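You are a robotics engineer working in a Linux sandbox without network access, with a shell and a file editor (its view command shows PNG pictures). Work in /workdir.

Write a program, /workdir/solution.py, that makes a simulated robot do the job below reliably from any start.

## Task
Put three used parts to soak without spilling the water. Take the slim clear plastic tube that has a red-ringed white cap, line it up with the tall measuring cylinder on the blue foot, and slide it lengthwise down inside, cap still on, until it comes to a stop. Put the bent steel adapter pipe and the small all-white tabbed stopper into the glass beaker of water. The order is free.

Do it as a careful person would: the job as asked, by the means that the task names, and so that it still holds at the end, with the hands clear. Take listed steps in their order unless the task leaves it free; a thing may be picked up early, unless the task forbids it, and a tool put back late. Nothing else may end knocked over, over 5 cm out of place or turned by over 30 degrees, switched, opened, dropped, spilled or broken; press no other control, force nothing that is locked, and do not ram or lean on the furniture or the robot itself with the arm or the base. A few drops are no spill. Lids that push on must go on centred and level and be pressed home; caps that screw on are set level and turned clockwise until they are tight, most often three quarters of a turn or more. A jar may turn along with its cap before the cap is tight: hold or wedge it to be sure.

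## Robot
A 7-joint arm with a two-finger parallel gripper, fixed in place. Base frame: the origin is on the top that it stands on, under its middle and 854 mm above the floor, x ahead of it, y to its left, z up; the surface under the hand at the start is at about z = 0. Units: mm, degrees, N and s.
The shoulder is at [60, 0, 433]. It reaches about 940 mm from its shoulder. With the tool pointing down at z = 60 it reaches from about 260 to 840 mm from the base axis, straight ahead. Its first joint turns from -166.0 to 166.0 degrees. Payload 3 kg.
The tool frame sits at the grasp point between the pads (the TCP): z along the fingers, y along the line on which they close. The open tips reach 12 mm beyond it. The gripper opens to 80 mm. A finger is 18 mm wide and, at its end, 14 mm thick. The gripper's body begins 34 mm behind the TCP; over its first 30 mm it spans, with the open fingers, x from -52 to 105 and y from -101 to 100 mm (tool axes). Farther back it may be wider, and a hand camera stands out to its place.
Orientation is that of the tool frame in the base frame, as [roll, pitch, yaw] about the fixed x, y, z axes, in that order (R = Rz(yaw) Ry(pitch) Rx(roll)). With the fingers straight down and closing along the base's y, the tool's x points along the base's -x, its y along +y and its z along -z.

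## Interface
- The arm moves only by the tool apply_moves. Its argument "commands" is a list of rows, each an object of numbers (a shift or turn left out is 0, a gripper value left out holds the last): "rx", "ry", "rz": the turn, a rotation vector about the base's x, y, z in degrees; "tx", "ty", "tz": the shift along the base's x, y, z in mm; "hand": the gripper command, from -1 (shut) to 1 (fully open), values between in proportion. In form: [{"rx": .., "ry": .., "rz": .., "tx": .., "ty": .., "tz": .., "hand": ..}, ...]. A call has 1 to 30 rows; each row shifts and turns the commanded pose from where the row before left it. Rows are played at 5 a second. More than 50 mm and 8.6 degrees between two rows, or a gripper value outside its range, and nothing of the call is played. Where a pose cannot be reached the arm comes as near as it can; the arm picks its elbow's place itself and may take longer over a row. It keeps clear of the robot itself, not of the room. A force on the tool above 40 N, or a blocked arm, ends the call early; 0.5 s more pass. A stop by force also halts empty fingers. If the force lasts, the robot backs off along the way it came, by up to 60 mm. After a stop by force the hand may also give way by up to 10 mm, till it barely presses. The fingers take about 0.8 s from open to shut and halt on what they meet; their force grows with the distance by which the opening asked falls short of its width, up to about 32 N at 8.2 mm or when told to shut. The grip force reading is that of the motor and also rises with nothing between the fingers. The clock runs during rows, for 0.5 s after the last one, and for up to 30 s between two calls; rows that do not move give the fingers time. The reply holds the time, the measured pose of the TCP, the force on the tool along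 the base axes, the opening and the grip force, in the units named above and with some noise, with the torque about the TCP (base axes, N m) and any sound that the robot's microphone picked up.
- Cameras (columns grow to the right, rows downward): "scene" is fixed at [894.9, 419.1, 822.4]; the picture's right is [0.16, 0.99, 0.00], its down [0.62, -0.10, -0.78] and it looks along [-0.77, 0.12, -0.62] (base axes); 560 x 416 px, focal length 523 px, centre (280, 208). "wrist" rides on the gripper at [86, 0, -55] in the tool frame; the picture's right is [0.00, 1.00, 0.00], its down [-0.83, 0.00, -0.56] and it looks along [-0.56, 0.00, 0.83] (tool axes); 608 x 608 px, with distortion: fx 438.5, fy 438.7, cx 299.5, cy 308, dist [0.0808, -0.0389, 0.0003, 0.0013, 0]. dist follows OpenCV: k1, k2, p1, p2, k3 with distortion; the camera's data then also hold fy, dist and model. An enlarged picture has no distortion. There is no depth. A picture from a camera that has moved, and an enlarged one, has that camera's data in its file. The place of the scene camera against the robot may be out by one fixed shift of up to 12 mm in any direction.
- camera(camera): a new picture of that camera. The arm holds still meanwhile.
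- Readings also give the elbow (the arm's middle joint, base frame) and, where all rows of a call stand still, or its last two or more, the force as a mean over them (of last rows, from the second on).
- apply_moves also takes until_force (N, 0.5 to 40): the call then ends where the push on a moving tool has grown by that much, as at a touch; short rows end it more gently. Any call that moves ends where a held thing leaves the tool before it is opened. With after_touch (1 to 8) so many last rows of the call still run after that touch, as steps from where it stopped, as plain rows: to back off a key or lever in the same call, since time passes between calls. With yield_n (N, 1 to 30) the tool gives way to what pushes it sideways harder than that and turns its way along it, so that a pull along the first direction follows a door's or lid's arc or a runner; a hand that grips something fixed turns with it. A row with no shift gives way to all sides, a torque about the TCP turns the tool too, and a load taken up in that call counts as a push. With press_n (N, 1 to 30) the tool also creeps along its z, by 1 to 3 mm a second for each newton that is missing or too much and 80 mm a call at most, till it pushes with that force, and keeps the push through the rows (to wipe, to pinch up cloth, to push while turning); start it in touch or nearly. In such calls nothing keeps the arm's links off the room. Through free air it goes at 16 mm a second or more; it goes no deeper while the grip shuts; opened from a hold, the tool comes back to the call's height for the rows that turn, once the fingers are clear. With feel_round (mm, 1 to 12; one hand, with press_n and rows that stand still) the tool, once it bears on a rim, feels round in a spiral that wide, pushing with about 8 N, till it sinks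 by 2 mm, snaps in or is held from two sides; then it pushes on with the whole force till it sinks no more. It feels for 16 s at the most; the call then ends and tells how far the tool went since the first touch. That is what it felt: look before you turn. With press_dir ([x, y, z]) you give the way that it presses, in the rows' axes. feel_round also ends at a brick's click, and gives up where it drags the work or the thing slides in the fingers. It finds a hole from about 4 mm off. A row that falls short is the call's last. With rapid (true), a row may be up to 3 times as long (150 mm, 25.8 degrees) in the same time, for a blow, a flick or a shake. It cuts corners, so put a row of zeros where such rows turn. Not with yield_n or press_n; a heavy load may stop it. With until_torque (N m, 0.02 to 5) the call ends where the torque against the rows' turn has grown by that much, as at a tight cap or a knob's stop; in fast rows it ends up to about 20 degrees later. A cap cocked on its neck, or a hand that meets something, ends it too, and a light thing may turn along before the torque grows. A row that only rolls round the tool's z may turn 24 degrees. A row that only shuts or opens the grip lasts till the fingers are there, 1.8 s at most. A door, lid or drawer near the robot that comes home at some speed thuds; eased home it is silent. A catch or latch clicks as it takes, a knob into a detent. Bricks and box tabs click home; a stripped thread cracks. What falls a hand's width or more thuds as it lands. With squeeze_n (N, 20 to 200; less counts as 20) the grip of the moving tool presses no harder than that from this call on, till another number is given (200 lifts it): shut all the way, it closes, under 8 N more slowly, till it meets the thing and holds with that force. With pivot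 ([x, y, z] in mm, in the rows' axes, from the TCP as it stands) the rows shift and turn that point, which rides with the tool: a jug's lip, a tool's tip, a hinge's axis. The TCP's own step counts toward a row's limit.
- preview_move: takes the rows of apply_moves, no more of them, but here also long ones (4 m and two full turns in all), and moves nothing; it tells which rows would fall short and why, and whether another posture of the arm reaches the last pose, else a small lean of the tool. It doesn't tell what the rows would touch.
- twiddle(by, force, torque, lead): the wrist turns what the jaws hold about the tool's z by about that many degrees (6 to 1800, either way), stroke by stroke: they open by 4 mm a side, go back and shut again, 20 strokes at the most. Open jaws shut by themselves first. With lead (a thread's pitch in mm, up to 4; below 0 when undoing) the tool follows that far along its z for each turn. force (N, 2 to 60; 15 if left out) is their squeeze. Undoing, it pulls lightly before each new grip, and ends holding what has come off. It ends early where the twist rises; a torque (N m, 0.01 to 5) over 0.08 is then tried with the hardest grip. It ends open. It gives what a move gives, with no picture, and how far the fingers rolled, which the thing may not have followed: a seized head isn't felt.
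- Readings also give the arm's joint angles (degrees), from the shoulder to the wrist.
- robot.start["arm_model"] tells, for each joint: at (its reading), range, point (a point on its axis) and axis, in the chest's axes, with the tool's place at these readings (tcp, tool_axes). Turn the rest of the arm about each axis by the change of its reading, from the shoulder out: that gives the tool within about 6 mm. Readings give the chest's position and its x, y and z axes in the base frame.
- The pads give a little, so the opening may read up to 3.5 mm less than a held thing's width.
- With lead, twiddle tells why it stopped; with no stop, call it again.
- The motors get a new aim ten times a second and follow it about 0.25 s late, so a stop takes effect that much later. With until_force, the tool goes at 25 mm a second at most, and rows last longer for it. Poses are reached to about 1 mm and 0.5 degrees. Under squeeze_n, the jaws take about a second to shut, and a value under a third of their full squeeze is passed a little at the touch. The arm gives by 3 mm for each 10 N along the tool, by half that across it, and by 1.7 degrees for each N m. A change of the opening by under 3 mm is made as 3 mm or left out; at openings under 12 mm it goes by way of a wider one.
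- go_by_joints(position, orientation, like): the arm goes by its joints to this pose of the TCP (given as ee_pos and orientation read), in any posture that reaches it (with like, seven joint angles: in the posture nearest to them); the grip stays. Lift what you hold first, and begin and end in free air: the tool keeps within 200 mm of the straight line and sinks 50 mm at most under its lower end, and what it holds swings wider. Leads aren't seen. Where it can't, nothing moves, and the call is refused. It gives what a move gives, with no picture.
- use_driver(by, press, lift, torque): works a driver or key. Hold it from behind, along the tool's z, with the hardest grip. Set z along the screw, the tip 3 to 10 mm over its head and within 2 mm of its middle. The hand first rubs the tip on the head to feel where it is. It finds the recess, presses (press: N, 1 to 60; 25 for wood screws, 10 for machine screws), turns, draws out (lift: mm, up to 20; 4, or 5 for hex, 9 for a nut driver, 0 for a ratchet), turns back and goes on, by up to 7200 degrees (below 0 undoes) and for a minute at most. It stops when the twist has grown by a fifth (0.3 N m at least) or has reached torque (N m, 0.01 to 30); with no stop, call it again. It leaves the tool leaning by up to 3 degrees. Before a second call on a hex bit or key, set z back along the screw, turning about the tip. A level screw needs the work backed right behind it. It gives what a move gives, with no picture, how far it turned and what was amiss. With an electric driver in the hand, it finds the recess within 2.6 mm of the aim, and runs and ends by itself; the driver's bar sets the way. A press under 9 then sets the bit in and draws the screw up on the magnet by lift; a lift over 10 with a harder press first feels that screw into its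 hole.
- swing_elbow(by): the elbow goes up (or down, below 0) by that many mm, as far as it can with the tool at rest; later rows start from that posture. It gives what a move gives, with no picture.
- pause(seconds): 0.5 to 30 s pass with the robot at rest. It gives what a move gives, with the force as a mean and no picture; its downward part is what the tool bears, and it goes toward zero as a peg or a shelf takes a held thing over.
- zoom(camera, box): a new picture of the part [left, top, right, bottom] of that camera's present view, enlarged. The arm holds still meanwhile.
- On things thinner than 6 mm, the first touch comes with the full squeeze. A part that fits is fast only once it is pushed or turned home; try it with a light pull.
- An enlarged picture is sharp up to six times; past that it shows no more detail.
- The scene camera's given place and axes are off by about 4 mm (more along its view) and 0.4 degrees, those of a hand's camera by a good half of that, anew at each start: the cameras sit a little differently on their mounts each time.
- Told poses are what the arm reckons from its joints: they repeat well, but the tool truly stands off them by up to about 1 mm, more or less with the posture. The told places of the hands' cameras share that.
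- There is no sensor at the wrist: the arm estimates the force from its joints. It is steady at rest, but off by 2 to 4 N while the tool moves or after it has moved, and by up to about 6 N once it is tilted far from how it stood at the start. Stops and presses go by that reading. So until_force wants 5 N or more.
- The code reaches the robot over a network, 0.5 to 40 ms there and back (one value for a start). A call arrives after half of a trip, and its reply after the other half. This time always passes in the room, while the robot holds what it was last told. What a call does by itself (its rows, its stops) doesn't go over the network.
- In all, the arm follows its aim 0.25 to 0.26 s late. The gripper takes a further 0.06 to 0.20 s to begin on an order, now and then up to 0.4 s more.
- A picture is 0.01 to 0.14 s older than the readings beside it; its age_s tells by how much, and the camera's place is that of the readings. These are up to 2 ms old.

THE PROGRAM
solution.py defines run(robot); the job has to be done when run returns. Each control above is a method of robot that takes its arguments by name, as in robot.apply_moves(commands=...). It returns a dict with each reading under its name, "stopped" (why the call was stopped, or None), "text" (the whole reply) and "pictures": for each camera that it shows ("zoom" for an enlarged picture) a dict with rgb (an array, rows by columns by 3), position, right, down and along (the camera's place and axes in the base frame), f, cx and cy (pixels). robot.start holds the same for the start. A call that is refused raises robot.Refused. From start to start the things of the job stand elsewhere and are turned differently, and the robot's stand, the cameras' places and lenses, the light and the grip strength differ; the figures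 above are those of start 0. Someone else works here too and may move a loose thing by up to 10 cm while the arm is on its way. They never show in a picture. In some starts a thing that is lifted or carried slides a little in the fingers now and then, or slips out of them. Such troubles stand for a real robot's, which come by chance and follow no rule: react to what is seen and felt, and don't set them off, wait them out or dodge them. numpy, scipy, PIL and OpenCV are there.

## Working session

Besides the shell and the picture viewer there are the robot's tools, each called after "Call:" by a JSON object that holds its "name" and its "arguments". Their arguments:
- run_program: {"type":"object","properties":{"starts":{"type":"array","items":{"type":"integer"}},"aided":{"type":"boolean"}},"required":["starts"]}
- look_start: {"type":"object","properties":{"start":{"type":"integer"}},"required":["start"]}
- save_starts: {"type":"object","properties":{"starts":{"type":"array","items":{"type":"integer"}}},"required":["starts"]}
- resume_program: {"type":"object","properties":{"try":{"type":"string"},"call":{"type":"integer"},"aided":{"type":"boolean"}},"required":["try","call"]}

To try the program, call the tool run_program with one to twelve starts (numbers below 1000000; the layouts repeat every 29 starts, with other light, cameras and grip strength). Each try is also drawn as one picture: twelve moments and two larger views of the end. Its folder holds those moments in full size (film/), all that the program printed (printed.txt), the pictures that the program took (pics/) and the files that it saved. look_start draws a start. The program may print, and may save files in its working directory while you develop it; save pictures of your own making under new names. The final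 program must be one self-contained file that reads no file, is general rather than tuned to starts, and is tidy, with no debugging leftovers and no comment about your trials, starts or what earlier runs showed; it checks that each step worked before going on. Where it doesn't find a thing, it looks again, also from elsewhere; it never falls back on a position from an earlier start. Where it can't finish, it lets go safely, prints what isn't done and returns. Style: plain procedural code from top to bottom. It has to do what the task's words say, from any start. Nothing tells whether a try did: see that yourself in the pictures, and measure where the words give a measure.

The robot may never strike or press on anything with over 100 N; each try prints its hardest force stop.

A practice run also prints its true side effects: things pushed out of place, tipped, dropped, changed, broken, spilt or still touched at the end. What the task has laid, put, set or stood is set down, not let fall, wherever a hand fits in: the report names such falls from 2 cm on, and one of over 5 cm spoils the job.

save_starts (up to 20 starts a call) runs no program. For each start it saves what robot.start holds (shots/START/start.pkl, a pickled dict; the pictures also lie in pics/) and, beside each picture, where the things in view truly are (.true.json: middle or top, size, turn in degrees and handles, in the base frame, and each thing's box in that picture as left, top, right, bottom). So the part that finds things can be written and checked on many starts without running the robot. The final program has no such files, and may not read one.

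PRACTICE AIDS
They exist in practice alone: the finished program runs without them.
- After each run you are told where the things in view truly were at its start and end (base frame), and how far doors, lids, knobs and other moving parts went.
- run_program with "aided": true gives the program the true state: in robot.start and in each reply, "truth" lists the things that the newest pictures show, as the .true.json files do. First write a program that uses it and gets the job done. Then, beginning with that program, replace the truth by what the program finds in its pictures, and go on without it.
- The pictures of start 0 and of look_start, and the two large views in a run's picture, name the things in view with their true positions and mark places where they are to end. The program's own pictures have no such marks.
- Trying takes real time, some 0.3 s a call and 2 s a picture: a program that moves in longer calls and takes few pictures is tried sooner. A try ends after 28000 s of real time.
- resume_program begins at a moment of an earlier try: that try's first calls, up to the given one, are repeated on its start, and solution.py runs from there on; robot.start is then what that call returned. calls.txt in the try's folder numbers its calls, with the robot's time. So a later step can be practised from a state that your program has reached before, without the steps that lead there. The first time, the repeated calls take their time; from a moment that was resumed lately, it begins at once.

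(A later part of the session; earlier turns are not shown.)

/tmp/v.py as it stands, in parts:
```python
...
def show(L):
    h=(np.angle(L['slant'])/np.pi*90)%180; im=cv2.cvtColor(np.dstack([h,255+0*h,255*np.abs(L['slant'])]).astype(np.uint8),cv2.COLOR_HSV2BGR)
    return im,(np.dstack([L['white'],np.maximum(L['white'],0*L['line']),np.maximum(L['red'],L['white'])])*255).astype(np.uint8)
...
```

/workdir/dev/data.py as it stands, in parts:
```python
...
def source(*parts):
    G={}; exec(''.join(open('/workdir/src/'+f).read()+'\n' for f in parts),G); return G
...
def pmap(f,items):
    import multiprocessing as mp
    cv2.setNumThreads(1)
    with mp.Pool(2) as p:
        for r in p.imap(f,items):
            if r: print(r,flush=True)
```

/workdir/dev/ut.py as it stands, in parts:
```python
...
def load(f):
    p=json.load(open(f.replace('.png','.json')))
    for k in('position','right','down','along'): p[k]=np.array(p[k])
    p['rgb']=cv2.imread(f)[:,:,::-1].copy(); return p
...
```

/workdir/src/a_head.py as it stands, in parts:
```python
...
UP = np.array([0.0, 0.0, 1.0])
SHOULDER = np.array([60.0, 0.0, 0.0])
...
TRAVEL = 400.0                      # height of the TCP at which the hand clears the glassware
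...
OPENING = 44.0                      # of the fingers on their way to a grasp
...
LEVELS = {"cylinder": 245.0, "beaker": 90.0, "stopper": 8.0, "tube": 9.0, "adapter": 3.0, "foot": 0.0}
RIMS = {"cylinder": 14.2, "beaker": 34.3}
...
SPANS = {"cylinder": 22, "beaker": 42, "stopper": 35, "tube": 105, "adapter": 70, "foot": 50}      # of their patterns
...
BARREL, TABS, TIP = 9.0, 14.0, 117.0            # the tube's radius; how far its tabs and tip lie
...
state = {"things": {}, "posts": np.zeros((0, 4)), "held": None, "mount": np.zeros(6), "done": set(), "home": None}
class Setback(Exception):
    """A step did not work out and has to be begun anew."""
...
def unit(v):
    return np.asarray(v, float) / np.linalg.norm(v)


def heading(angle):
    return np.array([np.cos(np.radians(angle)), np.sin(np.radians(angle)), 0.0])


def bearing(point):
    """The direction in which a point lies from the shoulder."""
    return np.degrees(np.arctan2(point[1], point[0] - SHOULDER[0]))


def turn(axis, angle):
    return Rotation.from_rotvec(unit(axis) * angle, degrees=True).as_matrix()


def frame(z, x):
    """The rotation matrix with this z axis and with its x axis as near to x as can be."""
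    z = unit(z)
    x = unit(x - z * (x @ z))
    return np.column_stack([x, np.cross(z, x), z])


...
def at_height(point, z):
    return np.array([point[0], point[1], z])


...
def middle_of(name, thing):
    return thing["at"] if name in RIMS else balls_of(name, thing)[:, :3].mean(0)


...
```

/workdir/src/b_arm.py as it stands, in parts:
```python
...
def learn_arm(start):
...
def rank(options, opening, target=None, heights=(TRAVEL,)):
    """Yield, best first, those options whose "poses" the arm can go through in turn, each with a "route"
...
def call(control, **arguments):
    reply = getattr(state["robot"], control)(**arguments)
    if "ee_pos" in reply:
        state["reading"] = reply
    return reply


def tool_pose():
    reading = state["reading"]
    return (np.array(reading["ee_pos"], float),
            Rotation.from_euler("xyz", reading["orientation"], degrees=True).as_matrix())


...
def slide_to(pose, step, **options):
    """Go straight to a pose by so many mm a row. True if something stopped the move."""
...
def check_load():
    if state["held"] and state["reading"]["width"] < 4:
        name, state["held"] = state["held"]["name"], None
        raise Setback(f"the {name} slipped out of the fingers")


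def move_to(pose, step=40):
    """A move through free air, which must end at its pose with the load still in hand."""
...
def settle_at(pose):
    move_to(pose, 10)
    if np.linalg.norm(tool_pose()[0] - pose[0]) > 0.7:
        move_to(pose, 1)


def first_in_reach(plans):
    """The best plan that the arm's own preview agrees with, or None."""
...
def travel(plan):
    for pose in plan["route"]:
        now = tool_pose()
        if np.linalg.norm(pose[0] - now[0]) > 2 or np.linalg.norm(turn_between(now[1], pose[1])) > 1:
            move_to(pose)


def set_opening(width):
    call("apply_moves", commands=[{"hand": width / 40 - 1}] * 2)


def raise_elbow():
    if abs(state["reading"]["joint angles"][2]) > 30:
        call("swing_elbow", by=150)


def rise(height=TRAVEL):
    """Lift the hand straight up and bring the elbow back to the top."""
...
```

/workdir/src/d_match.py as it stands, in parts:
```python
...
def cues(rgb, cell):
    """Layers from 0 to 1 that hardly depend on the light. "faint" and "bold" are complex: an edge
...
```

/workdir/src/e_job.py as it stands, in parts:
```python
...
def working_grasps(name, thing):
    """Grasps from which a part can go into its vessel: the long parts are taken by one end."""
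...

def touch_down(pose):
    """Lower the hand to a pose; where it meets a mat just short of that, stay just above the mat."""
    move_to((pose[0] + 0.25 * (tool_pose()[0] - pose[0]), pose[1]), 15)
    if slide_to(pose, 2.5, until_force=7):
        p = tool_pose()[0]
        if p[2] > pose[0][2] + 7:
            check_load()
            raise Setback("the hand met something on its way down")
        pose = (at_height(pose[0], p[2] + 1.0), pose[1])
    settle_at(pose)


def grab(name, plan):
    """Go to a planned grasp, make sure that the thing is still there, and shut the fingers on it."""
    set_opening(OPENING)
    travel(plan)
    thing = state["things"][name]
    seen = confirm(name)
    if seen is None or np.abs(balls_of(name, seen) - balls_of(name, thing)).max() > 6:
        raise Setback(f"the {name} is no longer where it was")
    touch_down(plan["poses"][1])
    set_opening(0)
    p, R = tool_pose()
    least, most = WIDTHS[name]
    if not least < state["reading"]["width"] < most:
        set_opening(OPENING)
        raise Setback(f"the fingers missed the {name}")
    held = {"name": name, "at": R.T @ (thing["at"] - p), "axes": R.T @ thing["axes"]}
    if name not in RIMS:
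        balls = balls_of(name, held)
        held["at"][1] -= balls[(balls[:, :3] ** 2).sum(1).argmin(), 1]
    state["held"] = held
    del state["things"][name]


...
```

View /tmp/a.png

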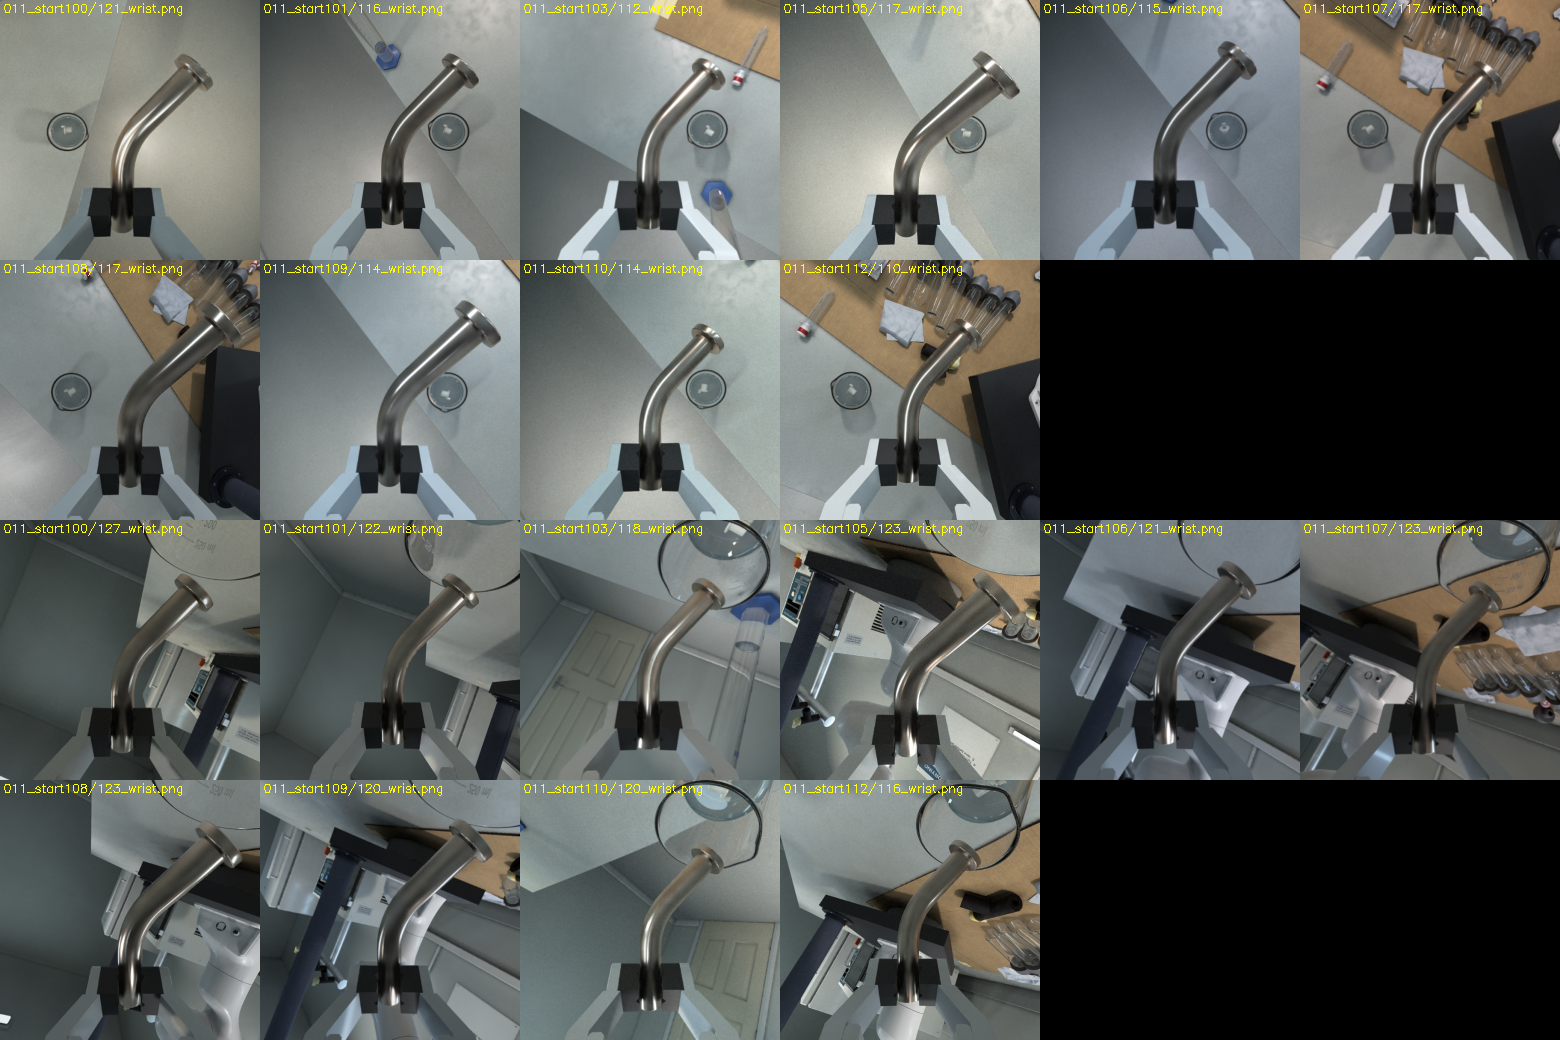

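```bash
cd /workdir; cat > dev/t5.py <<'EOF'
import sys; sys.path.insert(0,'/workdir/dev')
from data import *
G=source('a_head.py','b_arm.py','c_cam.py','d_cal.py','d_match.py')
seen={}
for i in range(29):
    T={t['name']:t for c in('scene','wrist') for t in json.load(open(f'/workdir/shots/{i}/pics/000_{c}.true.json'))['things']}
    k=[n for n in T if 'carton' in n]
    print(i,[(n[:5],T[n]['centre'],T[n]['yaw'],T[n].get('size')) for n in k], 'cyl',T.get('measuring cylinder',{}).get('centre'))
EOF
python3 dev/t5.py | cut -c1-220
```

```text
Traceback (most recent call last):
  File "/workdir/dev/t5.py", line 8, in <module>
    print(i,[(n[:5],T[n]['centre'],T[n]['yaw'],T[n].get('size')) for n in k], 'cyl',T.get('measuring cylinder',{}).get('centre'))
                                   ~~~~^^^^^^^
KeyError: 'yaw'
```

```bash
cd /workdir; sed -i "s/T\[n\]\['yaw'\],//" dev/t5.py; python3 dev/t5.py | cut -c1-160 | sed 's/\.0//g'; python3 - <<'EOF'
import json
for t in json.load(open('/workdir/shots/0/pics/000_scene.true.json'))['things']:
    if 'carton' in t['name']: print(t)
EOF
```

```text
0 [('front', [591, 455, 314], None), ('back ', [639, 408, 314], None)] cyl [296, 803, 121]
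1 [('front', [556, 420, 314], None), ('back ', [603, 372, 314], None)] cyl [293, 780, 121]
2 [('front', [556, 490, 314], None), ('back ', [603, 443, 314], None)] cyl [370, 688, 121]
3 [('front', [591, 455, 314], None), ('back ', [639, 408, 314], None)] cyl [279, 838, 121]
4 [] cyl [663, 220, 121]
5 [('front', [690, -47, 314], None), ('back ', [690, -114, 314], None)] cyl [466, 214, 121]
6 [] cyl [252, 596, 121]
7 [] cyl [176, 605, 121]
8 [('front', [740, -97, 314], None), ('back ', [740, -164, 314], None), ('tall ', [740, -130, 150], [150, 62, 300])] cyl [496, 279, 
9 [('front', [591, 455, 314], None)] cyl [257, 656, 121]
10 [] cyl [218, 443, 121]
11 [('front', [740, -147, 314], None), ('back ', [740, -214, 314], None)] cyl [711, 150, 121]
12 [('front', [627, 420, 314], None), ('back ', [674, 373, 314], None)] cyl [304, 583, 121]
13 [] cyl [734, 224, 121]
14 [] cyl [571, 413, 121]
15 [('front', [556, 420, 314], None), ('back ', [603, 372, 314], None)] cyl [283, 759, 121]
16 [('front', [627, 420, 314], None), ('back ', [674, 373, 314], None)] cyl [136, 630, 121]
17 [] cyl [715, 203, 121]
18 [] cyl [628, 233, 121]
19 [] cyl [332, 648, 121]
20 [('front', [591, 455, 314], None)] cyl [247, 758, 121]
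21 [('front', [556, 420, 314], None), ('back ', [603, 372, 314], None)] cyl [319, 717, 121]
22 [] cyl [368, 817, 121]
23 [] cyl [393, 774, 121]
24 [('front', [740, -97, 314], None)] cyl [709, 347, 121]
25 [('front', [591, 455, 314], None), ('back ', [639, 408, 314], None), ('tall ', [615, 431, 150], [150, 62, 300])] cyl [368, 832, 1
26 [('front', [556, 420, 314], None), ('back ', [603, 372, 314], None)] cyl [397, 738, 121]
27 [('front', [627, 420, 314], None), ('back ', [674, 373, 314], None), ('tall ', [650, 396, 150], [150, 62, 300])] cyl [430, 766, 1
28 [] cyl [251, 788, 121]
{'name': 'front carton flap', 'centre': [591.0, 455.0, 314.0], 'handles': [[590.0, 456.0, 322.0]], 'moves': 'turns', 'axis': [-0.71, -0.71, 0.0], 'pivot': [594.0, 453.0, 301.0], 'now': 104.0, 'shut_open': [0.0, 180.0], 'box': [212, 362, 296, 416]}
{'name': 'back carton flap', 'centre': [639.0, 408.0, 314.0], 'handles': [[640.0, 406.0, 322.0]], 'moves': 'turns', 'axis': [0.71, 0.71, 0.0], 'pivot': [636.0, 410.0, 301.0], 'now': 104.0, 'shut_open': [0.0, 180.0]}
```

```bash
cd /workdir; mkdir -p old; cp -r src old/src_aided; cat > src/c_cam.py <<'EOF'
# ---------------------------------------------------------------- pictures

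def camera_axes(picture):
    return np.column_stack([picture["right"], picture["down"], picture["along"]])


def learn_camera(start):
    p, R = tool_pose()
    picture = start["pictures"]["wrist"]
    state["camera"] = R.T @ (picture["position"] - p), R.T @ camera_axes(picture)


def camera_pose(picture, mount=None):
    """Where the wrist camera truly was, given how it sits on its mount (a shift and a turn)."""
    mount = state["mount"] if mount is None else mount
    axes = camera_axes(picture)
    return (picture["position"] + axes @ mount[:3],
            axes @ Rotation.from_rotvec(mount[3:], degrees=True).as_matrix())


def take_picture():
    """A picture from the wrist at rest, freed of its distortion."""
    call("pause", seconds=0.5)
    check_load()
    picture = dict(call("camera", camera="wrist")["pictures"]["wrist"], tool=tool_pose(), width=state["reading"]["width"])
    if "dist" in picture:
        f, cx, cy = picture["f"], picture["cx"], picture["cy"]
        lens = np.array([[f, 0, cx], [0, picture.get("fy", f), cy], [0, 0, 1]])
        ideal = np.array([[f, 0, cx], [0, f, cy], [0, 0, 1]])
        size = picture["rgb"].shape[1::-1]
        maps = cv2.initUndistortRectifyMap(lens, np.array(picture["dist"], float), None, ideal, size, cv2.CV_32FC1)
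        picture["rgb"] = cv2.remap(picture["rgb"], *maps, cv2.INTER_CUBIC, borderMode=cv2.BORDER_REPLICATE)
    return picture


def project(picture, points):
    """The pixels at which points of the base frame show."""
    position, axes = camera_pose(picture)
    local = (points - position) @ axes
    return picture["f"] * local[..., :2] / np.maximum(local[..., 2:], 1) + (picture["cx"], picture["cy"])


def rays_of(picture, pixels, mount=None):
    """The camera's place and its lines of sight through these pixels."""
    position, axes = camera_pose(picture, mount)
    local = np.column_stack([(pixels - (picture["cx"], picture["cy"])) / picture["f"], np.ones(len(pixels))])
    return position, local @ axes.T / np.linalg.norm(local, axis=1, keepdims=True)


def open_view(picture):
    """A mask of the pixels that show the room, not the fingers or the border."""
    mask = np.zeros(picture["rgb"].shape[:2], np.uint8)
    mask[14:-14, 14:-14] = 255
    half = picture["width"] / 2
    p, R = picture["tool"]
    for side in (-1, 1):
        corners = np.array(list(product((-13, 13), (side * (half - 4), side * (half + 28)), (-45, 15))))
        cv2.fillConvexPoly(mask, cv2.convexHull(project(picture, p + corners @ R.T).astype(np.int32)), 0)
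    return mask


def enlarge(picture, point, reach):
    """A new, enlarged picture of all within reach of a point."""
    size = np.array(picture["rgb"].shape[1::-1])
    half = min(reach * picture["f"] / np.linalg.norm(point - picture["position"]), size.min() / 2)
    centre = np.clip(project(picture, point), half, size - half)
    reply = call("zoom", camera="wrist", box=[*(centre - half).tolist(), *(centre + half).tolist()])
    return dict(reply["pictures"]["zoom"], tool=picture["tool"], width=picture["width"])


def viewpoint(point, height, lean, side, spin, aside=0):
    """The tool's pose for a look at a point: the line of sight leans towards the heading side,
    the picture's lower edge lies towards the heading spin, and the point is aside of its middle."""
    sight = unit(np.tan(np.radians(lean)) * heading(side) - UP)
    axes = frame(sight, heading(spin + 90))
    axes = turn(axes[:, 1], aside) @ axes
    R = axes @ state["camera"][1].T
    return point + sight * (height - point[2]) / sight[2] - R @ state["camera"][0], R


def go_and_look(point):
    """A picture of a point from above, or None. A part in hand stays out of the way and over the bench."""
    held, outward, asides = state["held"], bearing(point), [0]
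    if held:
        asides = [aside for aside in (-17, 17) if aside * middle_of(held["name"], held)[1] > -40]
    poses = {key: viewpoint(point, 450, key[0], outward, outward + key[1], key[2])
             for key in product((0, 12, 24, 36), range(-135, 136, 45), asides)}
    options = [{"cost": lean / 2 + (off_bench(pose[0]) / 4 if held else 0), "poses": [pose]}
               for (lean, _, _), pose in poses.items()]
    plan = first_in_reach(rank(options, state["reading"]["width"], None, (TRAVEL - 60, TRAVEL + 20, TRAVEL + 100)))
    if not plan:
        return None
    travel(plan)
    raise_elbow()
    return take_picture()


def sweep(bearings, height, reach):
    """Go round the robot with the hand turned this way and that, and yield a picture at each stop."""
    here = bearing(tool_pose()[0])
    for i, side in enumerate(sorted(bearings, reverse=bool(here > np.mean(bearings)))):
        point = SHOULDER + reach * heading(side)
        options = [{"cost": abs(spin - 60 * (-1) ** i) / 2 + abs(lean - 12),
                    "poses": [viewpoint(point, height, lean, side, side + spin)]}
                   for spin, lean in product(range(-90, 91, 30), (12, 22))]
        plan = first_in_reach(rank(options, state["reading"]["width"], None))
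        if plan:
            travel(plan)
            raise_elbow()
            yield take_picture()


EOF
python3 - <<'EOF'
import re
s=open('/workdir/src/b_arm.py').read()
s=s.replace('''    reply = getattr(state["robot"], control)(**arguments)
    if "ee_pos"''','''    try:
        reply = getattr(state["robot"], control)(**arguments)
    except state["robot"].Refused as refusal:
        raise Setback(f"{control} was refused: {refusal}")
    if "ee_pos"''')
s=s.replace('''        name, state["held"] = state["held"]["name"], None
        raise Setback''','''        name, state["held"] = state["held"]["name"], None
        state["things"][name] = {"at": at_height(tool_pose()[0], LEVELS[name]), "axes": np.eye(3)}
        raise Setback''')
open('/workdir/src/b_arm.py','w').write(s)
EOF
cat > src/d_cal.py <<'EOF'
# ---------------------------------------------------------------- marks that show in two pictures

def marks_in(picture):
    """The pixels and the descriptions of a picture's marks."""
    sift = cv2.SIFT_create(contrastThreshold=0.012, enable_precise_upscale=True)
    keys, codes = sift.detectAndCompute(cv2.cvtColor(picture["rgb"], cv2.COLOR_RGB2GRAY), open_view(picture))
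    return np.array([key.pt for key in keys]).reshape(-1, 2), codes if keys else np.zeros((0, 128), np.float32)


def pair_up(marks, others):
    """The places, in each of two lists, of the marks that are in both."""
    found = cv2.BFMatcher().knnMatch(marks[1], others[1], 2) if min(len(marks[0]), len(others[0])) > 2 else []
    matches = [best for best, second in found if best.distance < 0.75 * second.distance]
    return marks[0][[m.queryIdx for m in matches]], others[0][[m.trainIdx for m in matches]]


def robust_fit(misses_of, guess, usual, spreads):
    """The values, of about their usual size, that leave the least misses; stray misses count for little."""
    for spread in spreads:
        def misfit(values):
            misses = misses_of(values) / spread
            return np.concatenate([np.sign(misses) * np.sqrt(np.log1p(misses ** 2)), values / usual])
        guess = least_squares(misfit, guess, x_scale=usual).x
    return guess


def crossings(pairs, mount):
    """Where the two lines of sight of each mark meet, and by how many pixels they miss each other."""
    points, misses = [], []
    for first, pixels, second, others in pairs:
        (p, u), (q, v) = rays_of(first, pixels, mount), rays_of(second, others, mount)
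        normal = np.cross(u, v)
        square = (normal ** 2).sum(1) + 1e-12
        far = (np.cross(q - p, v) * normal).sum(1) / square
        points.append(p + far[:, None] * u)
        misses.append(normal @ (q - p) / np.sqrt(square) * first["f"] / np.maximum(far, 100))
    return np.vstack(points), np.concatenate(misses)


def calibrate(pictures):
    """Find how the camera sits on its mount, and give the places of the marks that told it."""
    pairs = []
    for (first, marks), (second, other_marks) in combinations(zip(pictures, map(marks_in, pictures)), 2):
        pixels, others = pair_up(marks, other_marks)
        points, misses = crossings([(first, pixels, second, others)], np.zeros(6))
        good = (np.abs(misses) < 10) & (points[:, 2] > -1000) & (points[:, 2] < 400)
        if good.sum() > 5:
            pairs.append((first, pixels[good], second, others[good]))
    if not pairs:
        return np.zeros((0, 3))
    state["mount"] = robust_fit(lambda mount: crossings(pairs, mount)[1], np.zeros(6),
                                np.array([1.5, 1.5, 2.0, 0.2, 0.2, 0.2]), (3.0, 1.0, 0.4))
    points, misses = crossings(pairs, state["mount"])
    return points[np.abs(misses) < 0.7]


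EOF
cat > dev/x1.py <<'EOF'
import pickle
def off_bench(p): return 0
def keep(tag,p):
    r=state['reading']; KEEP.append(dict(p,tag=tag,truth=dict(TRUTH),held=state['held'] and dict(state['held']))); pickle.dump(KEEP,open('keep.pkl','wb'))
KEEP=[]; TRUTH={}
NAMES={'plastic reservoir tube':'tube','measuring cylinder':'cylinder','white tabbed stopper':'stopper','lab beaker':'beaker','bent steel adapter':'adapter','red-ringed cap':'cap'}
_call=call
def call(control,**a):
    r=_call(control,**a)
    for t in r.get('truth',[]): TRUTH[NAMES.get(t['name'],t['name'])]=t
    return r
def true_thing(n):
    t=TRUTH.get(n); c=np.array(t['centre']); A=turn(UP,t['yaw']-180)
    if n in RIMS or n=='stopper': return {'at':at_height(c,LEVELS[n]),'axes':np.eye(3)}
    if n=='tube': return {'at':c+A@[0,65,0],'axes':frame(UP,A@[0,-1.,0])}
    return {'at':at_height(c+A@[17.4,-3.5,0],3),'axes':frame(UP,A@[0,1.,0])}
confirm=true_thing
def look(name,tag):
    th=true_thing(name); p=go_and_look(middle_of(name,th)); keep(tag,p); th=true_thing(name); state['things'][name]=th
    keep(tag+' zoom',enlarge(p,middle_of(name,th),SPANS[name]+10))
def run(robot):
    state["robot"], state["reading"] = robot, robot.start
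    learn_arm(robot.start); learn_camera(robot.start)
    for p in sweep((-5,21,47,73,99),650,600):
        keep('survey',p); q,R=tool_pose(); move_to((q+50*unit(np.array(p['right'])*(1,1,0)),R)); keep('survey',take_picture())
    for n in ('tube','adapter','stopper','beaker','cylinder'): state['things'][n]=true_thing(n)
    for name in ('tube','adapter','stopper'):
        try:
            plan=first_in_reach(rank(working_grasps(name,state['things'][name]),OPENING,name))
            if not plan: continue
            grab(name,plan); keep('ref '+name,take_picture())
            p,R=tool_pose(); way=state['held']['axes'][:,0]
            if name!='stopper':
                for dp,dx in ((0,0),(-6,0),(-12,3),(-25,-3)):
                    if dp:
                        call('apply_moves',commands=[{'hand':-.3}]*2); R2=R@turn((0,1,0),dp); move_to((p+R@way*dx+UP*1.0,R2),5); set_opening(0)
                    else: R2=R
                    q=tool_pose()[0]
                    move_to((q+60*UP,R2),12); keep('held '+name,take_picture())
                    move_to((q+330*UP,R2),25); keep('held '+name,take_picture())
                    move_to((q+330*UP,R2@turn((0,1,0),-45)),25); keep('held '+name,take_picture())
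                    move_to((q+330*UP,R2),25); move_to((q+20*UP,R2),25); move_to((q,R2),5)
            for k in range(2 if name=='stopper' else 1):
                q,R=tool_pose(); move_to((q+(330-130*k)*UP,R),25); c0=TRUTH[name]['centre']; state['held']=None; set_opening(OPENING); call('pause',seconds=2)
                look(name,'x'); look(name,'dropped '+name); print('dropped',name,c0,'->',TRUTH[name]['centre'],TRUTH[name]['tilt'])
                if name=='stopper' and k==0:
                    grab(name,first_in_reach(rank(working_grasps(name,state['things'][name]),OPENING,name))); print('w',state['reading']['width'])
        except Setback as e:
            print(name,e); state['held']=None; set_opening(OPENING); rise()
EOF
python3 - <<'EOF'
s=open('/workdir/src/e_job.py').read()
a=s.index('def touch_down'); b=s.index('def grab')
s=s[:a]+'''def touch_down(pose):
    """Lower the hand to a pose; where it meets a mat just short of that, stay just above the mat."""
    p, R = pose
    move_to((p + 0.3 * (tool_pose()[0] - p), R), 15)
    settle_at((p + 8 * UP, R))
    stopped = slide_to(pose, 2, until_force=7)
    check_load()
    short = tool_pose()[0][2] - p[2]
    if short > 7:
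        raise Setback("the hand met something on its way down")
    if stopped or short > 1.2:
        slide_to((tool_pose()[0] + 2.5 * UP, R), 2)


'''+s[b:]
open('/workdir/src/e_job.py','w').write(s)
EOF
cat src/a_head.py src/b_arm.py src/c_cam.py src/e_job.py dev/x1.py > solution.py
```

```text
(no output)
```

Call:
{"name": "run_program", "arguments": {"starts": [0,13,21,28], "aided": true}}

```text
start 0: the program crashed; ended at 287 s after 224 calls; force stops 0; side effects: stopper on the floor; reservoir was dropped, not set down; adapter was dropped, not set down; stopper was dropped, not set down; picture: runs/012_start0/film.png
truly, at the start (base frame, mm): plastic reservoir tube middle [366.0, 497.0, 9.0], turned -135.0 degrees; measuring cylinder middle [296.0, 803.0, 121.0], turned 74.0 degrees; white tabbed stopper middle [6.0, 603.0, 6.0], turned 8.0 degrees; lab beaker middle [233.0, 591.0, 44.0], turned 155.0 degrees; bent steel adapter middle [68.0, 359.0, 5.0], turned -135.0 degrees; front carton flap middle [591.0, 455.0, 314.0], turned to 104.0 degrees (shut 0.0, open 180.0); back carton flap middle [639.0, 408.0, 314.0], turned to 104.0 degrees (shut 0.0, open 180.0)
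truly, at the end (base frame, mm): plastic reservoir tube middle [366.0, 496.0, 9.0], turned -135.0 degrees; measuring cylinder middle [296.0, 803.0, 121.0], turned 74.0 degrees; lab beaker middle [233.0, 591.0, 44.0], turned 155.0 degrees; bent steel adapter middle [-56.0, 421.0, 5.0], turned -165.0 degrees
truly, parts that move: front carton flap turns from 0 (shut) to 180 (open) degrees: 104 at the start, 104 to 104 on the way, 104 at the end; back carton flap turns from 0 (shut) to 180 (open) degrees: 104 at the start, 104 to 104 on the way, 104 at the end; valve knob turns from 0 (shut) to 180 (open) degrees: -0 at the start, -0 to -0 on the way, -0 at the end
dropped tube [366.0, 496.0, 339.0] -> [366.0, 496.0, 9.0] 90
dropped adapter [68.0, 358.0, 336.0] -> [-56.0, 421.0, 5.0] 92
Traceback (most recent call last):
  File "solution.py", line 833, in run
    look(name,'x'); look(name,'dropped '+name); print('dropped',name,c0,'->',TRUTH[name]['centre'],TRUTH[name]['tilt'])
    ~~~~^^^^^^^^^^
  File "solution.py", line 807, in look
    th=true_thing(name); p=go_and_look(middle_of(name,th)); keep(tag,p); th=true_thing(name); state['things'][name]=th
                                                            ~~~~^^^^^^^
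  File "solution.py", line 792, in keep
    r=state['reading']; KEEP.append(dict(p,tag=tag,truth=dict(TRUTH),held=state['held'] and dict(state['held']))); pickle.dump(KEEP,open('keep.pkl','wb'))
                                    ~~~~^^^^^^^^^^^^^^^^^^^^^^^^^^^^^^^^^^^^^^^^^^^^^^^^^^^^^^^^^^^^^^^^^^^^^^^^
TypeError: 'NoneType' object is not iterable

start 13: the program ran to its end; ended at 314 s after 257 calls; force stops 0; side effects: reservoir was dropped, not set down; adapter was dropped, not set down; picture: runs/012_start13/film.png
truly, at the start (base frame, mm): plastic reservoir tube middle [610.0, 142.0, 9.0], turned 180.0 degrees; measuring cylinder middle [734.0, 224.0, 121.0], turned 162.0 degrees; white tabbed stopper middle [433.0, 325.0, 6.0], turned 91.0 degrees; lab beaker middle [307.0, 454.0, 44.0], turned -91.0 degrees; bent steel adapter middle [302.0, 255.0, 5.0], turned 180.0 degrees
truly, at the end (base frame, mm): plastic reservoir tube middle [612.0, 134.0, 9.0], turned -179.0 degrees; measuring cylinder middle [734.0, 224.0, 121.0], turned 162.0 degrees; white tabbed stopper middle [259.0, 207.0, 4.0], turned -85.0 degrees; lab beaker middle [307.0, 454.0, 44.0], turned -91.0 degrees; bent steel adapter middle [301.0, 254.0, 5.0], turned -175.0 degrees; long-port rubber valve middle [324.0, 87.0, 15.0], turned 100.0 degrees; valve knob middle [282.0, 66.0, 15.0], turned to -0.0 degrees (shut 0.0, open 180.0); small zip bag middle [449.0, 59.0, 6.0]
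truly, parts that move: front carton flap turns from 0 (shut) to 180 (open) degrees: 104 at the start, 104 to 104 on the way, 104 at the end; back carton flap turns from 0 (shut) to 180 (open) degrees: 104 at the start, 104 to 104 on the way, 104 at the end; valve knob turns from 0 (shut) to 180 (open) degrees: -0 at the start, -0 to -0 on the way, -0 at the end
dropped tube [610.0, 142.0, 339.0] -> [612.0, 134.0, 9.0] 90
dropped adapter [301.0, 254.0, 336.0] -> [301.0, 254.0, 5.0] 92
dropped stopper [434.0, 325.0, 337.0] -> [259.0, 329.0, 4.0] 74
w 17.6
dropped stopper [258.0, 332.0, 207.0] -> [259.0, 207.0, 4.0] 72

start 21: the program crashed; ended at 169 s after 134 calls; force stops 0; side effects: reservoir/cap was pushed out of place; reservoir/cap came off; reservoir/cap was dropped, not set down; picture: runs/012_start21/film.png
truly, at the start (base frame, mm): plastic reservoir tube middle [331.0, 461.0, 9.0], turned -135.0 degrees; measuring cylinder middle [319.0, 717.0, 121.0], turned -135.0 degrees; white tabbed stopper middle [113.0, 557.0, 6.0], turned -68.0 degrees; lab beaker middle [16.0, 519.0, 44.0], turned -28.0 degrees; bent steel adapter middle [33.0, 324.0, 5.0], turned -135.0 degrees; front carton flap middle [556.0, 420.0, 314.0], turned to 104.0 degrees (shut 0.0, open 180.0); back carton flap middle [603.0, 372.0, 314.0], turned to 104.0 degrees (shut 0.0, open 180.0)
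truly, at the end (base frame, mm): plastic reservoir tube middle [269.0, 383.0, 10.0], turned 56.0 degrees; measuring cylinder middle [319.0, 717.0, 121.0], turned -135.0 degrees; white tabbed stopper middle [113.0, 557.0, 6.0], turned -68.0 degrees; lab beaker middle [16.0, 519.0, 44.0], turned -28.0 degrees; bent steel adapter middle [33.0, 324.0, 5.0], turned -135.0 degrees; red-ringed cap middle [41.0, 387.0, 5.0], turned -149.0 degrees; long-port rubber valve middle [167.0, 220.0, 15.0], turned 145.0 degrees; valve knob middle [152.0, 176.0, 15.0], turned to -0.0 degrees (shut 0.0, open 180.0)
truly, parts that move: front carton flap turns from 0 (shut) to 180 (open) degrees: 104 at the start, 104 to 104 on the way, 104 at the end; back carton flap turns from 0 (shut) to 180 (open) degrees: 104 at the start, 104 to 104 on the way, 104 at the end; valve knob turns from 0 (shut) to 180 (open) degrees: -0 at the start, -0 to -0 on the way, -0 at the end
dropped tube [333.0, 458.0, 336.0] -> [269.0, 383.0, 10.0] 89
adapter a move fell short (None)
Traceback (most recent call last):
  File "solution.py", line 819, in run
    grab(name,plan); keep('ref '+name,take_picture())
    ~~~~^^^^^^^^^^^
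  File "solution.py", line 549, in grab
    touch_down(plan["poses"][1])
    ~~~~~~~~~~^^^^^^^^^^^^^^^^^^
  File "solution.py", line 531, in touch_down
    settle_at((p + 8 * UP, R))
    ~~~~~~~~~^^^^^^^^^^^^^^^^^
  File "solution.py", line 322, in settle_at
    move_to(pose, 10)
    ~~~~~~~^^^^^^^^^^
  File "solution.py", line 318, in move_to
    raise Setback(f"a move fell short ({state['reading']['stopped']})")
<run_path>.Setback: a move fell short (None)

During handling of the above exception, another exception occurred:

Traceback (most recent call last):
  File "solution.py", line 837, in run
    print(name,e); state['held']=None; set_opening(OPENING); rise()
                                                             ~~~~^^
  File "solution.py", line 357, in rise
    move_to((at_height(p, height), R))
    ~~~~~~~^^^^^^^^^^^^^^^^^^^^^^^^^^^
  File "solution.py", line 318, in move_to
    raise Setback(f"a move fell short ({state['reading']['stopped']})")
<run_path>.Setback: a move fell short (None)

start 28: the program crashed; ended at 78 s after 70 calls; force stops 0; side effects: none; picture: runs/012_start28/film.png
truly, at the start (base frame, mm): plastic reservoir tube middle [366.0, 497.0, 9.0], turned -135.0 degrees; measuring cylinder middle [251.0, 788.0, 121.0], turned -81.0 degrees; white tabbed stopper middle [8.0, 518.0, 6.0], turned 88.0 degrees; lab beaker middle [143.0, 557.0, 44.0], turned -31.0 degrees; bent steel adapter middle [68.0, 359.0, 5.0], turned -135.0 degrees
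truly, at the end (base frame, mm): plastic reservoir tube middle [367.0, 498.0, 9.0], turned -135.0 degrees; measuring cylinder middle [251.0, 788.0, 121.0], turned -81.0 degrees; white tabbed stopper middle [8.0, 518.0, 6.0], turned 88.0 degrees; lab beaker middle [143.0, 557.0, 44.0], turned -31.0 degrees; bent steel adapter middle [68.0, 359.0, 5.0], turned -135.0 degrees; red-ringed cap middle [325.0, 540.0, 9.0], turned -135.0 degrees; tall carton middle [615.0, 431.0, 150.0], turned -135.0 degrees; small zip bag middle [311.0, 324.0, 6.0]
truly, parts that move: front carton flap turns from 0 (shut) to 180 (open) degrees: 104 at the start, 104 to 104 on the way, 104 at the end; back carton flap turns from 0 (shut) to 180 (open) degrees: 104 at the start, 104 to 104 on the way, 104 at the end
tube a move fell short (None)
Traceback (most recent call last):
  File "solution.py", line 830, in run
    move_to((q+330*UP,R2),25); move_to((q+20*UP,R2),25); move_to((q,R2),5)
                                                         ~~~~~~~^^^^^^^^^^
  File "solution.py", line 318, in move_to
    raise Setback(f"a move fell short ({state['reading']['stopped']})")
<run_path>.Setback: a move fell short (None)

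During handling of the above exception, another exception occurred:

Traceback (most recent call last):
  File "solution.py", line 837, in run
    print(name,e); state['held']=None; set_opening(OPENING); rise()
                                                             ~~~~^^
  File "solution.py", line 357, in rise
    move_to((at_height(p, height), R))
    ~~~~~~~^^^^^^^^^^^^^^^^^^^^^^^^^^^
  File "solution.py", line 318, in move_to
    raise Setback(f"a move fell short ({state['reading']['stopped']})")
<run_path>.Setback: a move fell short (None)
```

```bash
cd /workdir; tail -8 runs/012_start28/calls.txt | cut -c1-420; echo; tail -8 runs/012_start21/calls.txt | cut -c1-420; ls runs/012_start21 runs/012_start21/film
```

```text
63 66.0 s apply_moves
64 67.0 s pause
65 67.0 s camera
66 69.5 s apply_moves
67 72.6 s apply_moves
68 74.0 s apply_moves
69 75.8 s apply_moves
70 78.3 s apply_moves

127 158.4 s apply_moves
128 159.7 s apply_moves
129 161.1 s apply_moves
130 163.2 s apply_moves
131 164.7 s apply_moves
132 165.6 s apply_moves
133 166.5 s apply_moves
134 169.1 s apply_moves
runs/012_start21:
calls.txt
film
film.png
keep.pkl
pics
printed.txt
solution.py

runs/012_start21/film:
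00_0s.png
01_12s.png
02_30s.png
03_42s.png
04_54s.png
05_72s.png
06_84s.png
07_103s.png
08_116s.png
09_128s.png
10_153s.png
11_169s.png
```

View /workdir/runs/012_start21/film.png

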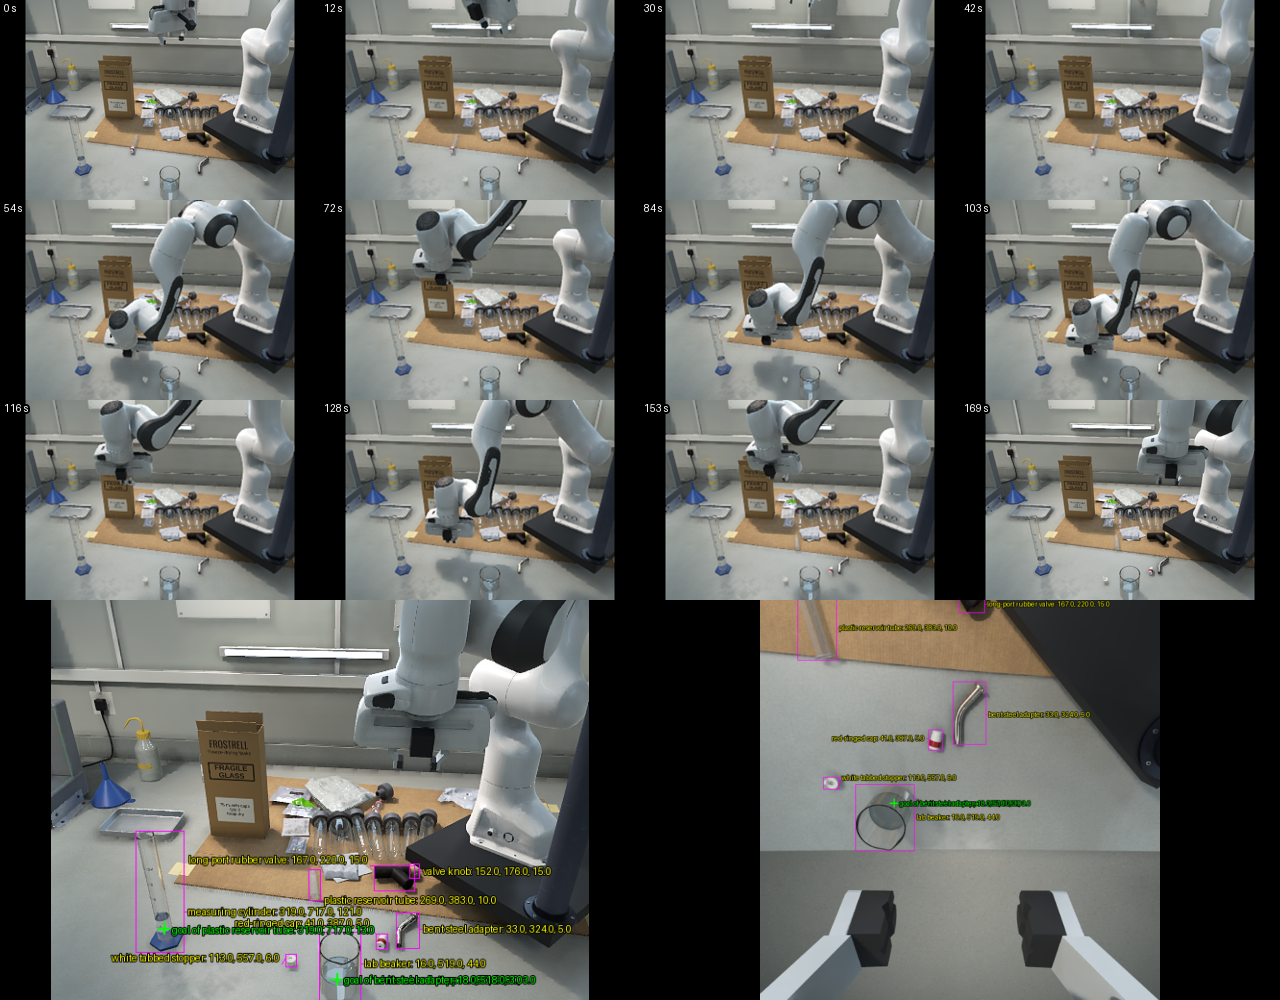

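```bash
cd /workdir; cat > dev/t6.py <<'EOF'
import sys; sys.path.insert(0,'/workdir/dev')
from data import *
ims=[]
def add(p,s=300):
    im=cv2.resize(p['rgb'][:,:,::-1],(s,s),interpolation=cv2.INTER_AREA); cv2.putText(im,p['tag'],(3,12),0,.45,(0,255,255),1); ims.append(im)
for p in pickle.load(open('/workdir/runs/012_start28/keep.pkl','rb')):
    if p['tag']!='survey':
        add(p); P,R=p['tool']; c=np.array(p['truth']['tube']['centre']); k=np.array(p['truth']['cap']['centre']); print(p['tag'],P,p['width'],R.T@(k-P),R.T@(c-k)/np.linalg.norm(c-k))
for s in (0,13):
    for p in pickle.load(open(f'/workdir/runs/012_start{s}/keep.pkl','rb')):
        if p['tag'].startswith('dropped') and 'zoom' in p['tag']: add(p)
while len(ims)%5: ims.append(ims[0]*0)
cv2.imwrite('/tmp/a.png',np.vstack([np.hstack(ims[i:i+5]) for i in range(0,len(ims),5)]))
EOF
python3 dev/t6.py
```

```text
ref tube [318.3 545.   12. ] 16.6 [ 7.91 -0.44  5.21] [0.97 0.02 0.26]
held tube [319.  545.1  72. ] 16.2 [ 3.93  0.1  18.62] [ 0.92 -0.01  0.4 ]
held tube [317.7 544.7 341.3] 16.2 [ 4.04 -0.4  17.93] [0.91 0.01 0.42]
held tube [318.4 545.5 342.3] 16.2 [ 4.33 -0.21 17.44] [ 0.91 -0.    0.42]
```

View /tmp/a.png

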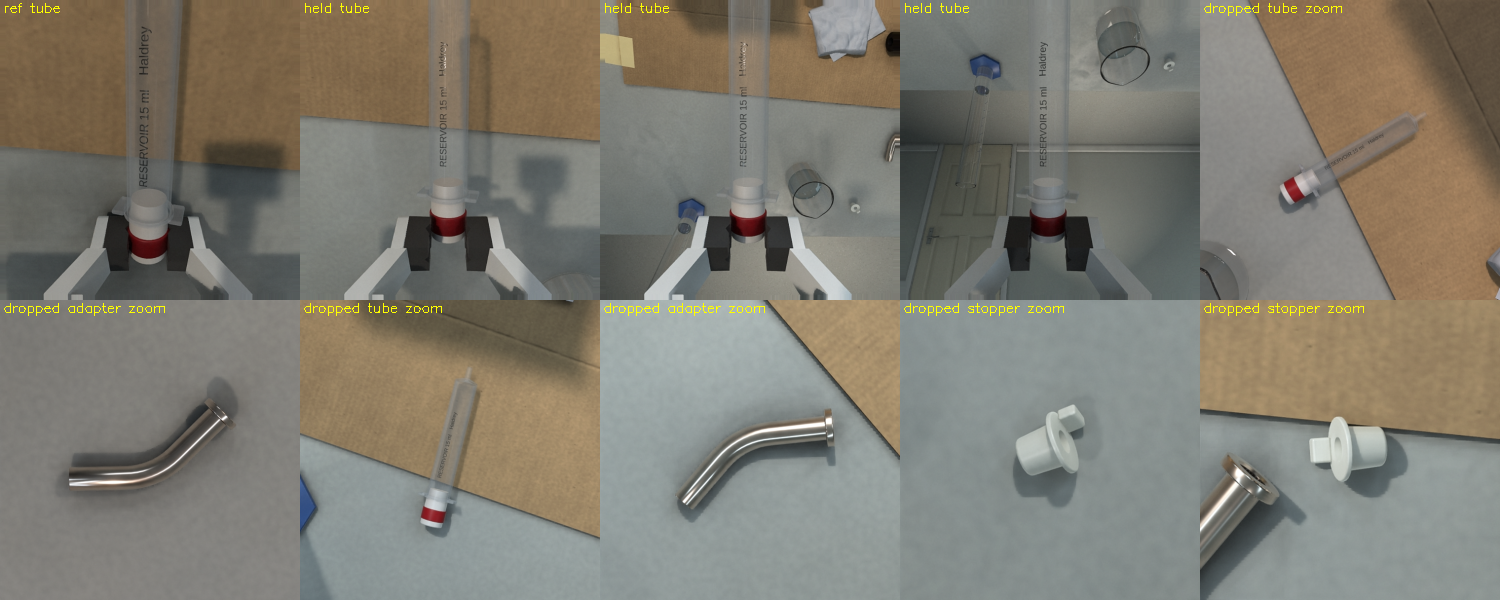

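```bash
cd /workdir; cat > src/d_held.py <<'EOF'
# ---------------------------------------------------------------- the part in hand

def slid(thing, change):
    """A thing in the tool frame after it has tilted about the line between the pads and slid along x and z."""
    tilt = turn((0, 1, 0), change[2])
    return {"at": tilt @ thing["at"] + (change[0], 0, change[1]), "axes": tilt @ thing["axes"]}


def tube_marks(picture):
    """The marks of a picture of the held tube, and the pixel at the middle of its red ring."""
    p, R = picture["tool"]
    red = cues(picture["rgb"].astype(np.float32), 1)["red"] > 0.8
    column, row = project(picture, p + 5 * R[:, 2]).astype(int)
    window = np.zeros(red.shape, bool)
    window[row - 110:row + 110, column - 20:column + 20] = True
    if (red & window).sum() < 150:
        raise Setback("the tube's red ring is not between the fingers")
    return marks_in(picture), np.argwhere(red & window).mean(0)[::-1]


def on_barrel(picture, tube, pixels):
    """The points of a held tube's near side, in its own frame, that show at these pixels; nan beside it."""
    p, R = picture["tool"]
    position, rays = rays_of(picture, pixels)
    eye, rays = ((position - p) @ R - tube["at"]) @ tube["axes"], rays @ R @ tube["axes"]
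    square, along = (rays[:, 1:] ** 2).sum(1), rays[:, 1:] @ eye[1:]
    inside = along ** 2 - square * (eye[1:] @ eye[1:] - BARREL ** 2)
    return eye - rays * ((along + np.sqrt(np.where(inside > 0, inside, np.nan))) / square)[:, None]


def track_tube(picture, first, tube):
    """How the tube has slid since the first picture of it in hand, told by its print and its ring."""
    (old_marks, old_ring), (marks, ring) = tube_marks(first), tube_marks(picture)
    before, now = pair_up(old_marks, marks)
    points = on_barrel(first, tube, before)
    printed = (points[:, 0] > TABS + 8) & (points[:, 0] < TIP - 15)
    points = np.vstack([points[printed]] + 6 * [on_barrel(first, tube, old_ring[None])])
    now = np.vstack([now[printed]] + 6 * [ring])
    p, R = picture["tool"]

    def misses(change):
        there = slid(tube, change)
        return (project(picture, p + (there["at"] + points @ there["axes"].T) @ R.T) - now).ravel()
    change=robust_fit(misses, np.zeros(3), np.array([5.0, 5.0, 8.0]), (30, 6, 1.5))
    state['dbg']=(printed.sum(),(np.abs(misses(change)).reshape(-1,2).max(1)<2.5).sum(),misses(change)[-2:].round(1))
    return change
EOF
cat > dev/e_held.py <<'EOF'
import sys; sys.path.insert(0,'/workdir/dev')
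from data import *
G=source('a_head.py','b_arm.py','c_cam.py','d_cal.py','d_match.py','d_held.py')
def f(d):
    al=pickle.load(open(d+'/keep.pkl','rb')); t=time.time(); G['calibrate']([p for p in al if p['tag']=='survey']); out=f"{d} {G['state']['mount']} {time.time()-t:.0f}s\n"
    ref=[p for p in al if p['tag']=='ref tube'][0]
    for p in al:
        if p['tag']=='held tube':
            P,R=p['tool']; c=np.array(p['truth']['tube']['centre']); k=np.array(p['truth']['cap']['centre']); ax=R.T@(c-k)/np.linalg.norm(c-k); ring=R.T@(c-P)-65*ax
            t=time.time(); ch=G['track_tube'](p,ref,ref['held']); h=G['slid'](ref['held'],ch)
            n=np.cross(ax,(0,1,0))
            e=lambda h,u:(h['at']+u*h['axes'][:,0]-ring-u*ax)
            out+=f"  ch {ch} ring err {e(h,0)@n:.1f} tip err {e(h,105)@n:.1f} along {e(h,0)@ax:.1f} (untracked {e(ref['held'],0)@n:.1f},{e(ref['held'],105)@n:.1f}) {G['state']['dbg']} {time.time()-t:.1f}s\n"
    return out
pmap(f,sorted(glob.glob('/workdir/runs/012*')))
EOF
python3 dev/e_held.py | sed 's/np.int64//g'
```

```text
Traceback (most recent call last):
  File "/workdir/dev/e_held.py", line 15, in <module>
    pmap(f,sorted(glob.glob('/workdir/runs/012*')))
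    ~~~~^^^^^^^^^^^^^^^^^^^^^^^^^^^^^^^^^^^^^^^^^^^
  File "/workdir/dev/data.py", line 39, in pmap
    for r in p.imap(f,items):
             ~~~~~~^^^^^^^^^
multiprocessing.pool.MaybeEncodingError: Error sending result: '<multiprocessing.pool.ExceptionWithTraceback object at 0x7fdc76e22f90>'. Reason: 'PicklingError("Can't pickle <class 'Setback'>: attribute lookup Setback on builtins failed")'
```

```bash
cd /workdir; cat > dev/t7.py <<'EOF'
import sys; sys.path.insert(0,'/workdir/dev')
from data import *
G=source('a_head.py','b_arm.py','c_cam.py','d_cal.py','d_match.py','d_held.py')
for d in sorted(glob.glob('/workdir/runs/012*')):
    al=pickle.load(open(d+'/keep.pkl','rb')); o=d[-7:]
    for p in al:
        if p['tag'] in('ref tube','held tube'):
            P,R=p['tool']; c=G['cues'](p['rgb'].astype(np.float32),1)['red']; col,row=G['project'](p,P+5*R[:,2]).astype(int)
            w=c[row-110:row+110,col-20:col+20]; i=np.unravel_index(cv2.blur(w,(9,9)).argmax(),w.shape)
            o+=f" {(w>.8).sum()}/{(w>.4).sum()}{p['rgb'][row-110+i[0],col-20+i[1]]}"
    print(o)
EOF
python3 dev/t7.py
```

```text
_start0 716/962[79 22 24] 782/989[90 21 23] 926/1015[102  27  28] 556/740[46 15 17] 278/646[54 20 21] 465/748[99 32 34] 244/590[51 20 22] 37/193[51 29 29] 81/311[57 26 28] 97/429[61 34 35] 0/0[133 132 134] 0/0[116 117 120] 0/0[93 81 87]
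start13 1648/1694[113  24  29] 1650/1696[131  28  35] 1651/1698[116  24  31] 1401/1585[144  40  47] 1537/1579[108  19  26] 1537/1582[128  30  35] 1521/1568[94 24 30] 1423/1451[102  22  28] 1425/1457[82 17 21] 1321/1407[65 23 25] 1193/1226[106  23  28] 1196/1230[110  26  32] 985/1112[71 22 26]
start21 1739/1759[119  26  30] 1739/1761[116  21  25] 1739/1760[126  25  30] 1578/1713[117  25  29] 1619/1653[114  23  27] 1622/1659[103  22  26] 1568/1631[76 18 21] 1365/1669[157  53  56] 1499/1745[158  51  54] 1632/1792[68 18 20] 1276/1311[109  23  28] 1275/1309[120  29  32] 972/1115[62 17 20]
start28 1449/1485[81 10 13] 1431/1469[58  7  9] 1436/1471[58  7  8] 1415/1451[36  5  6]
```

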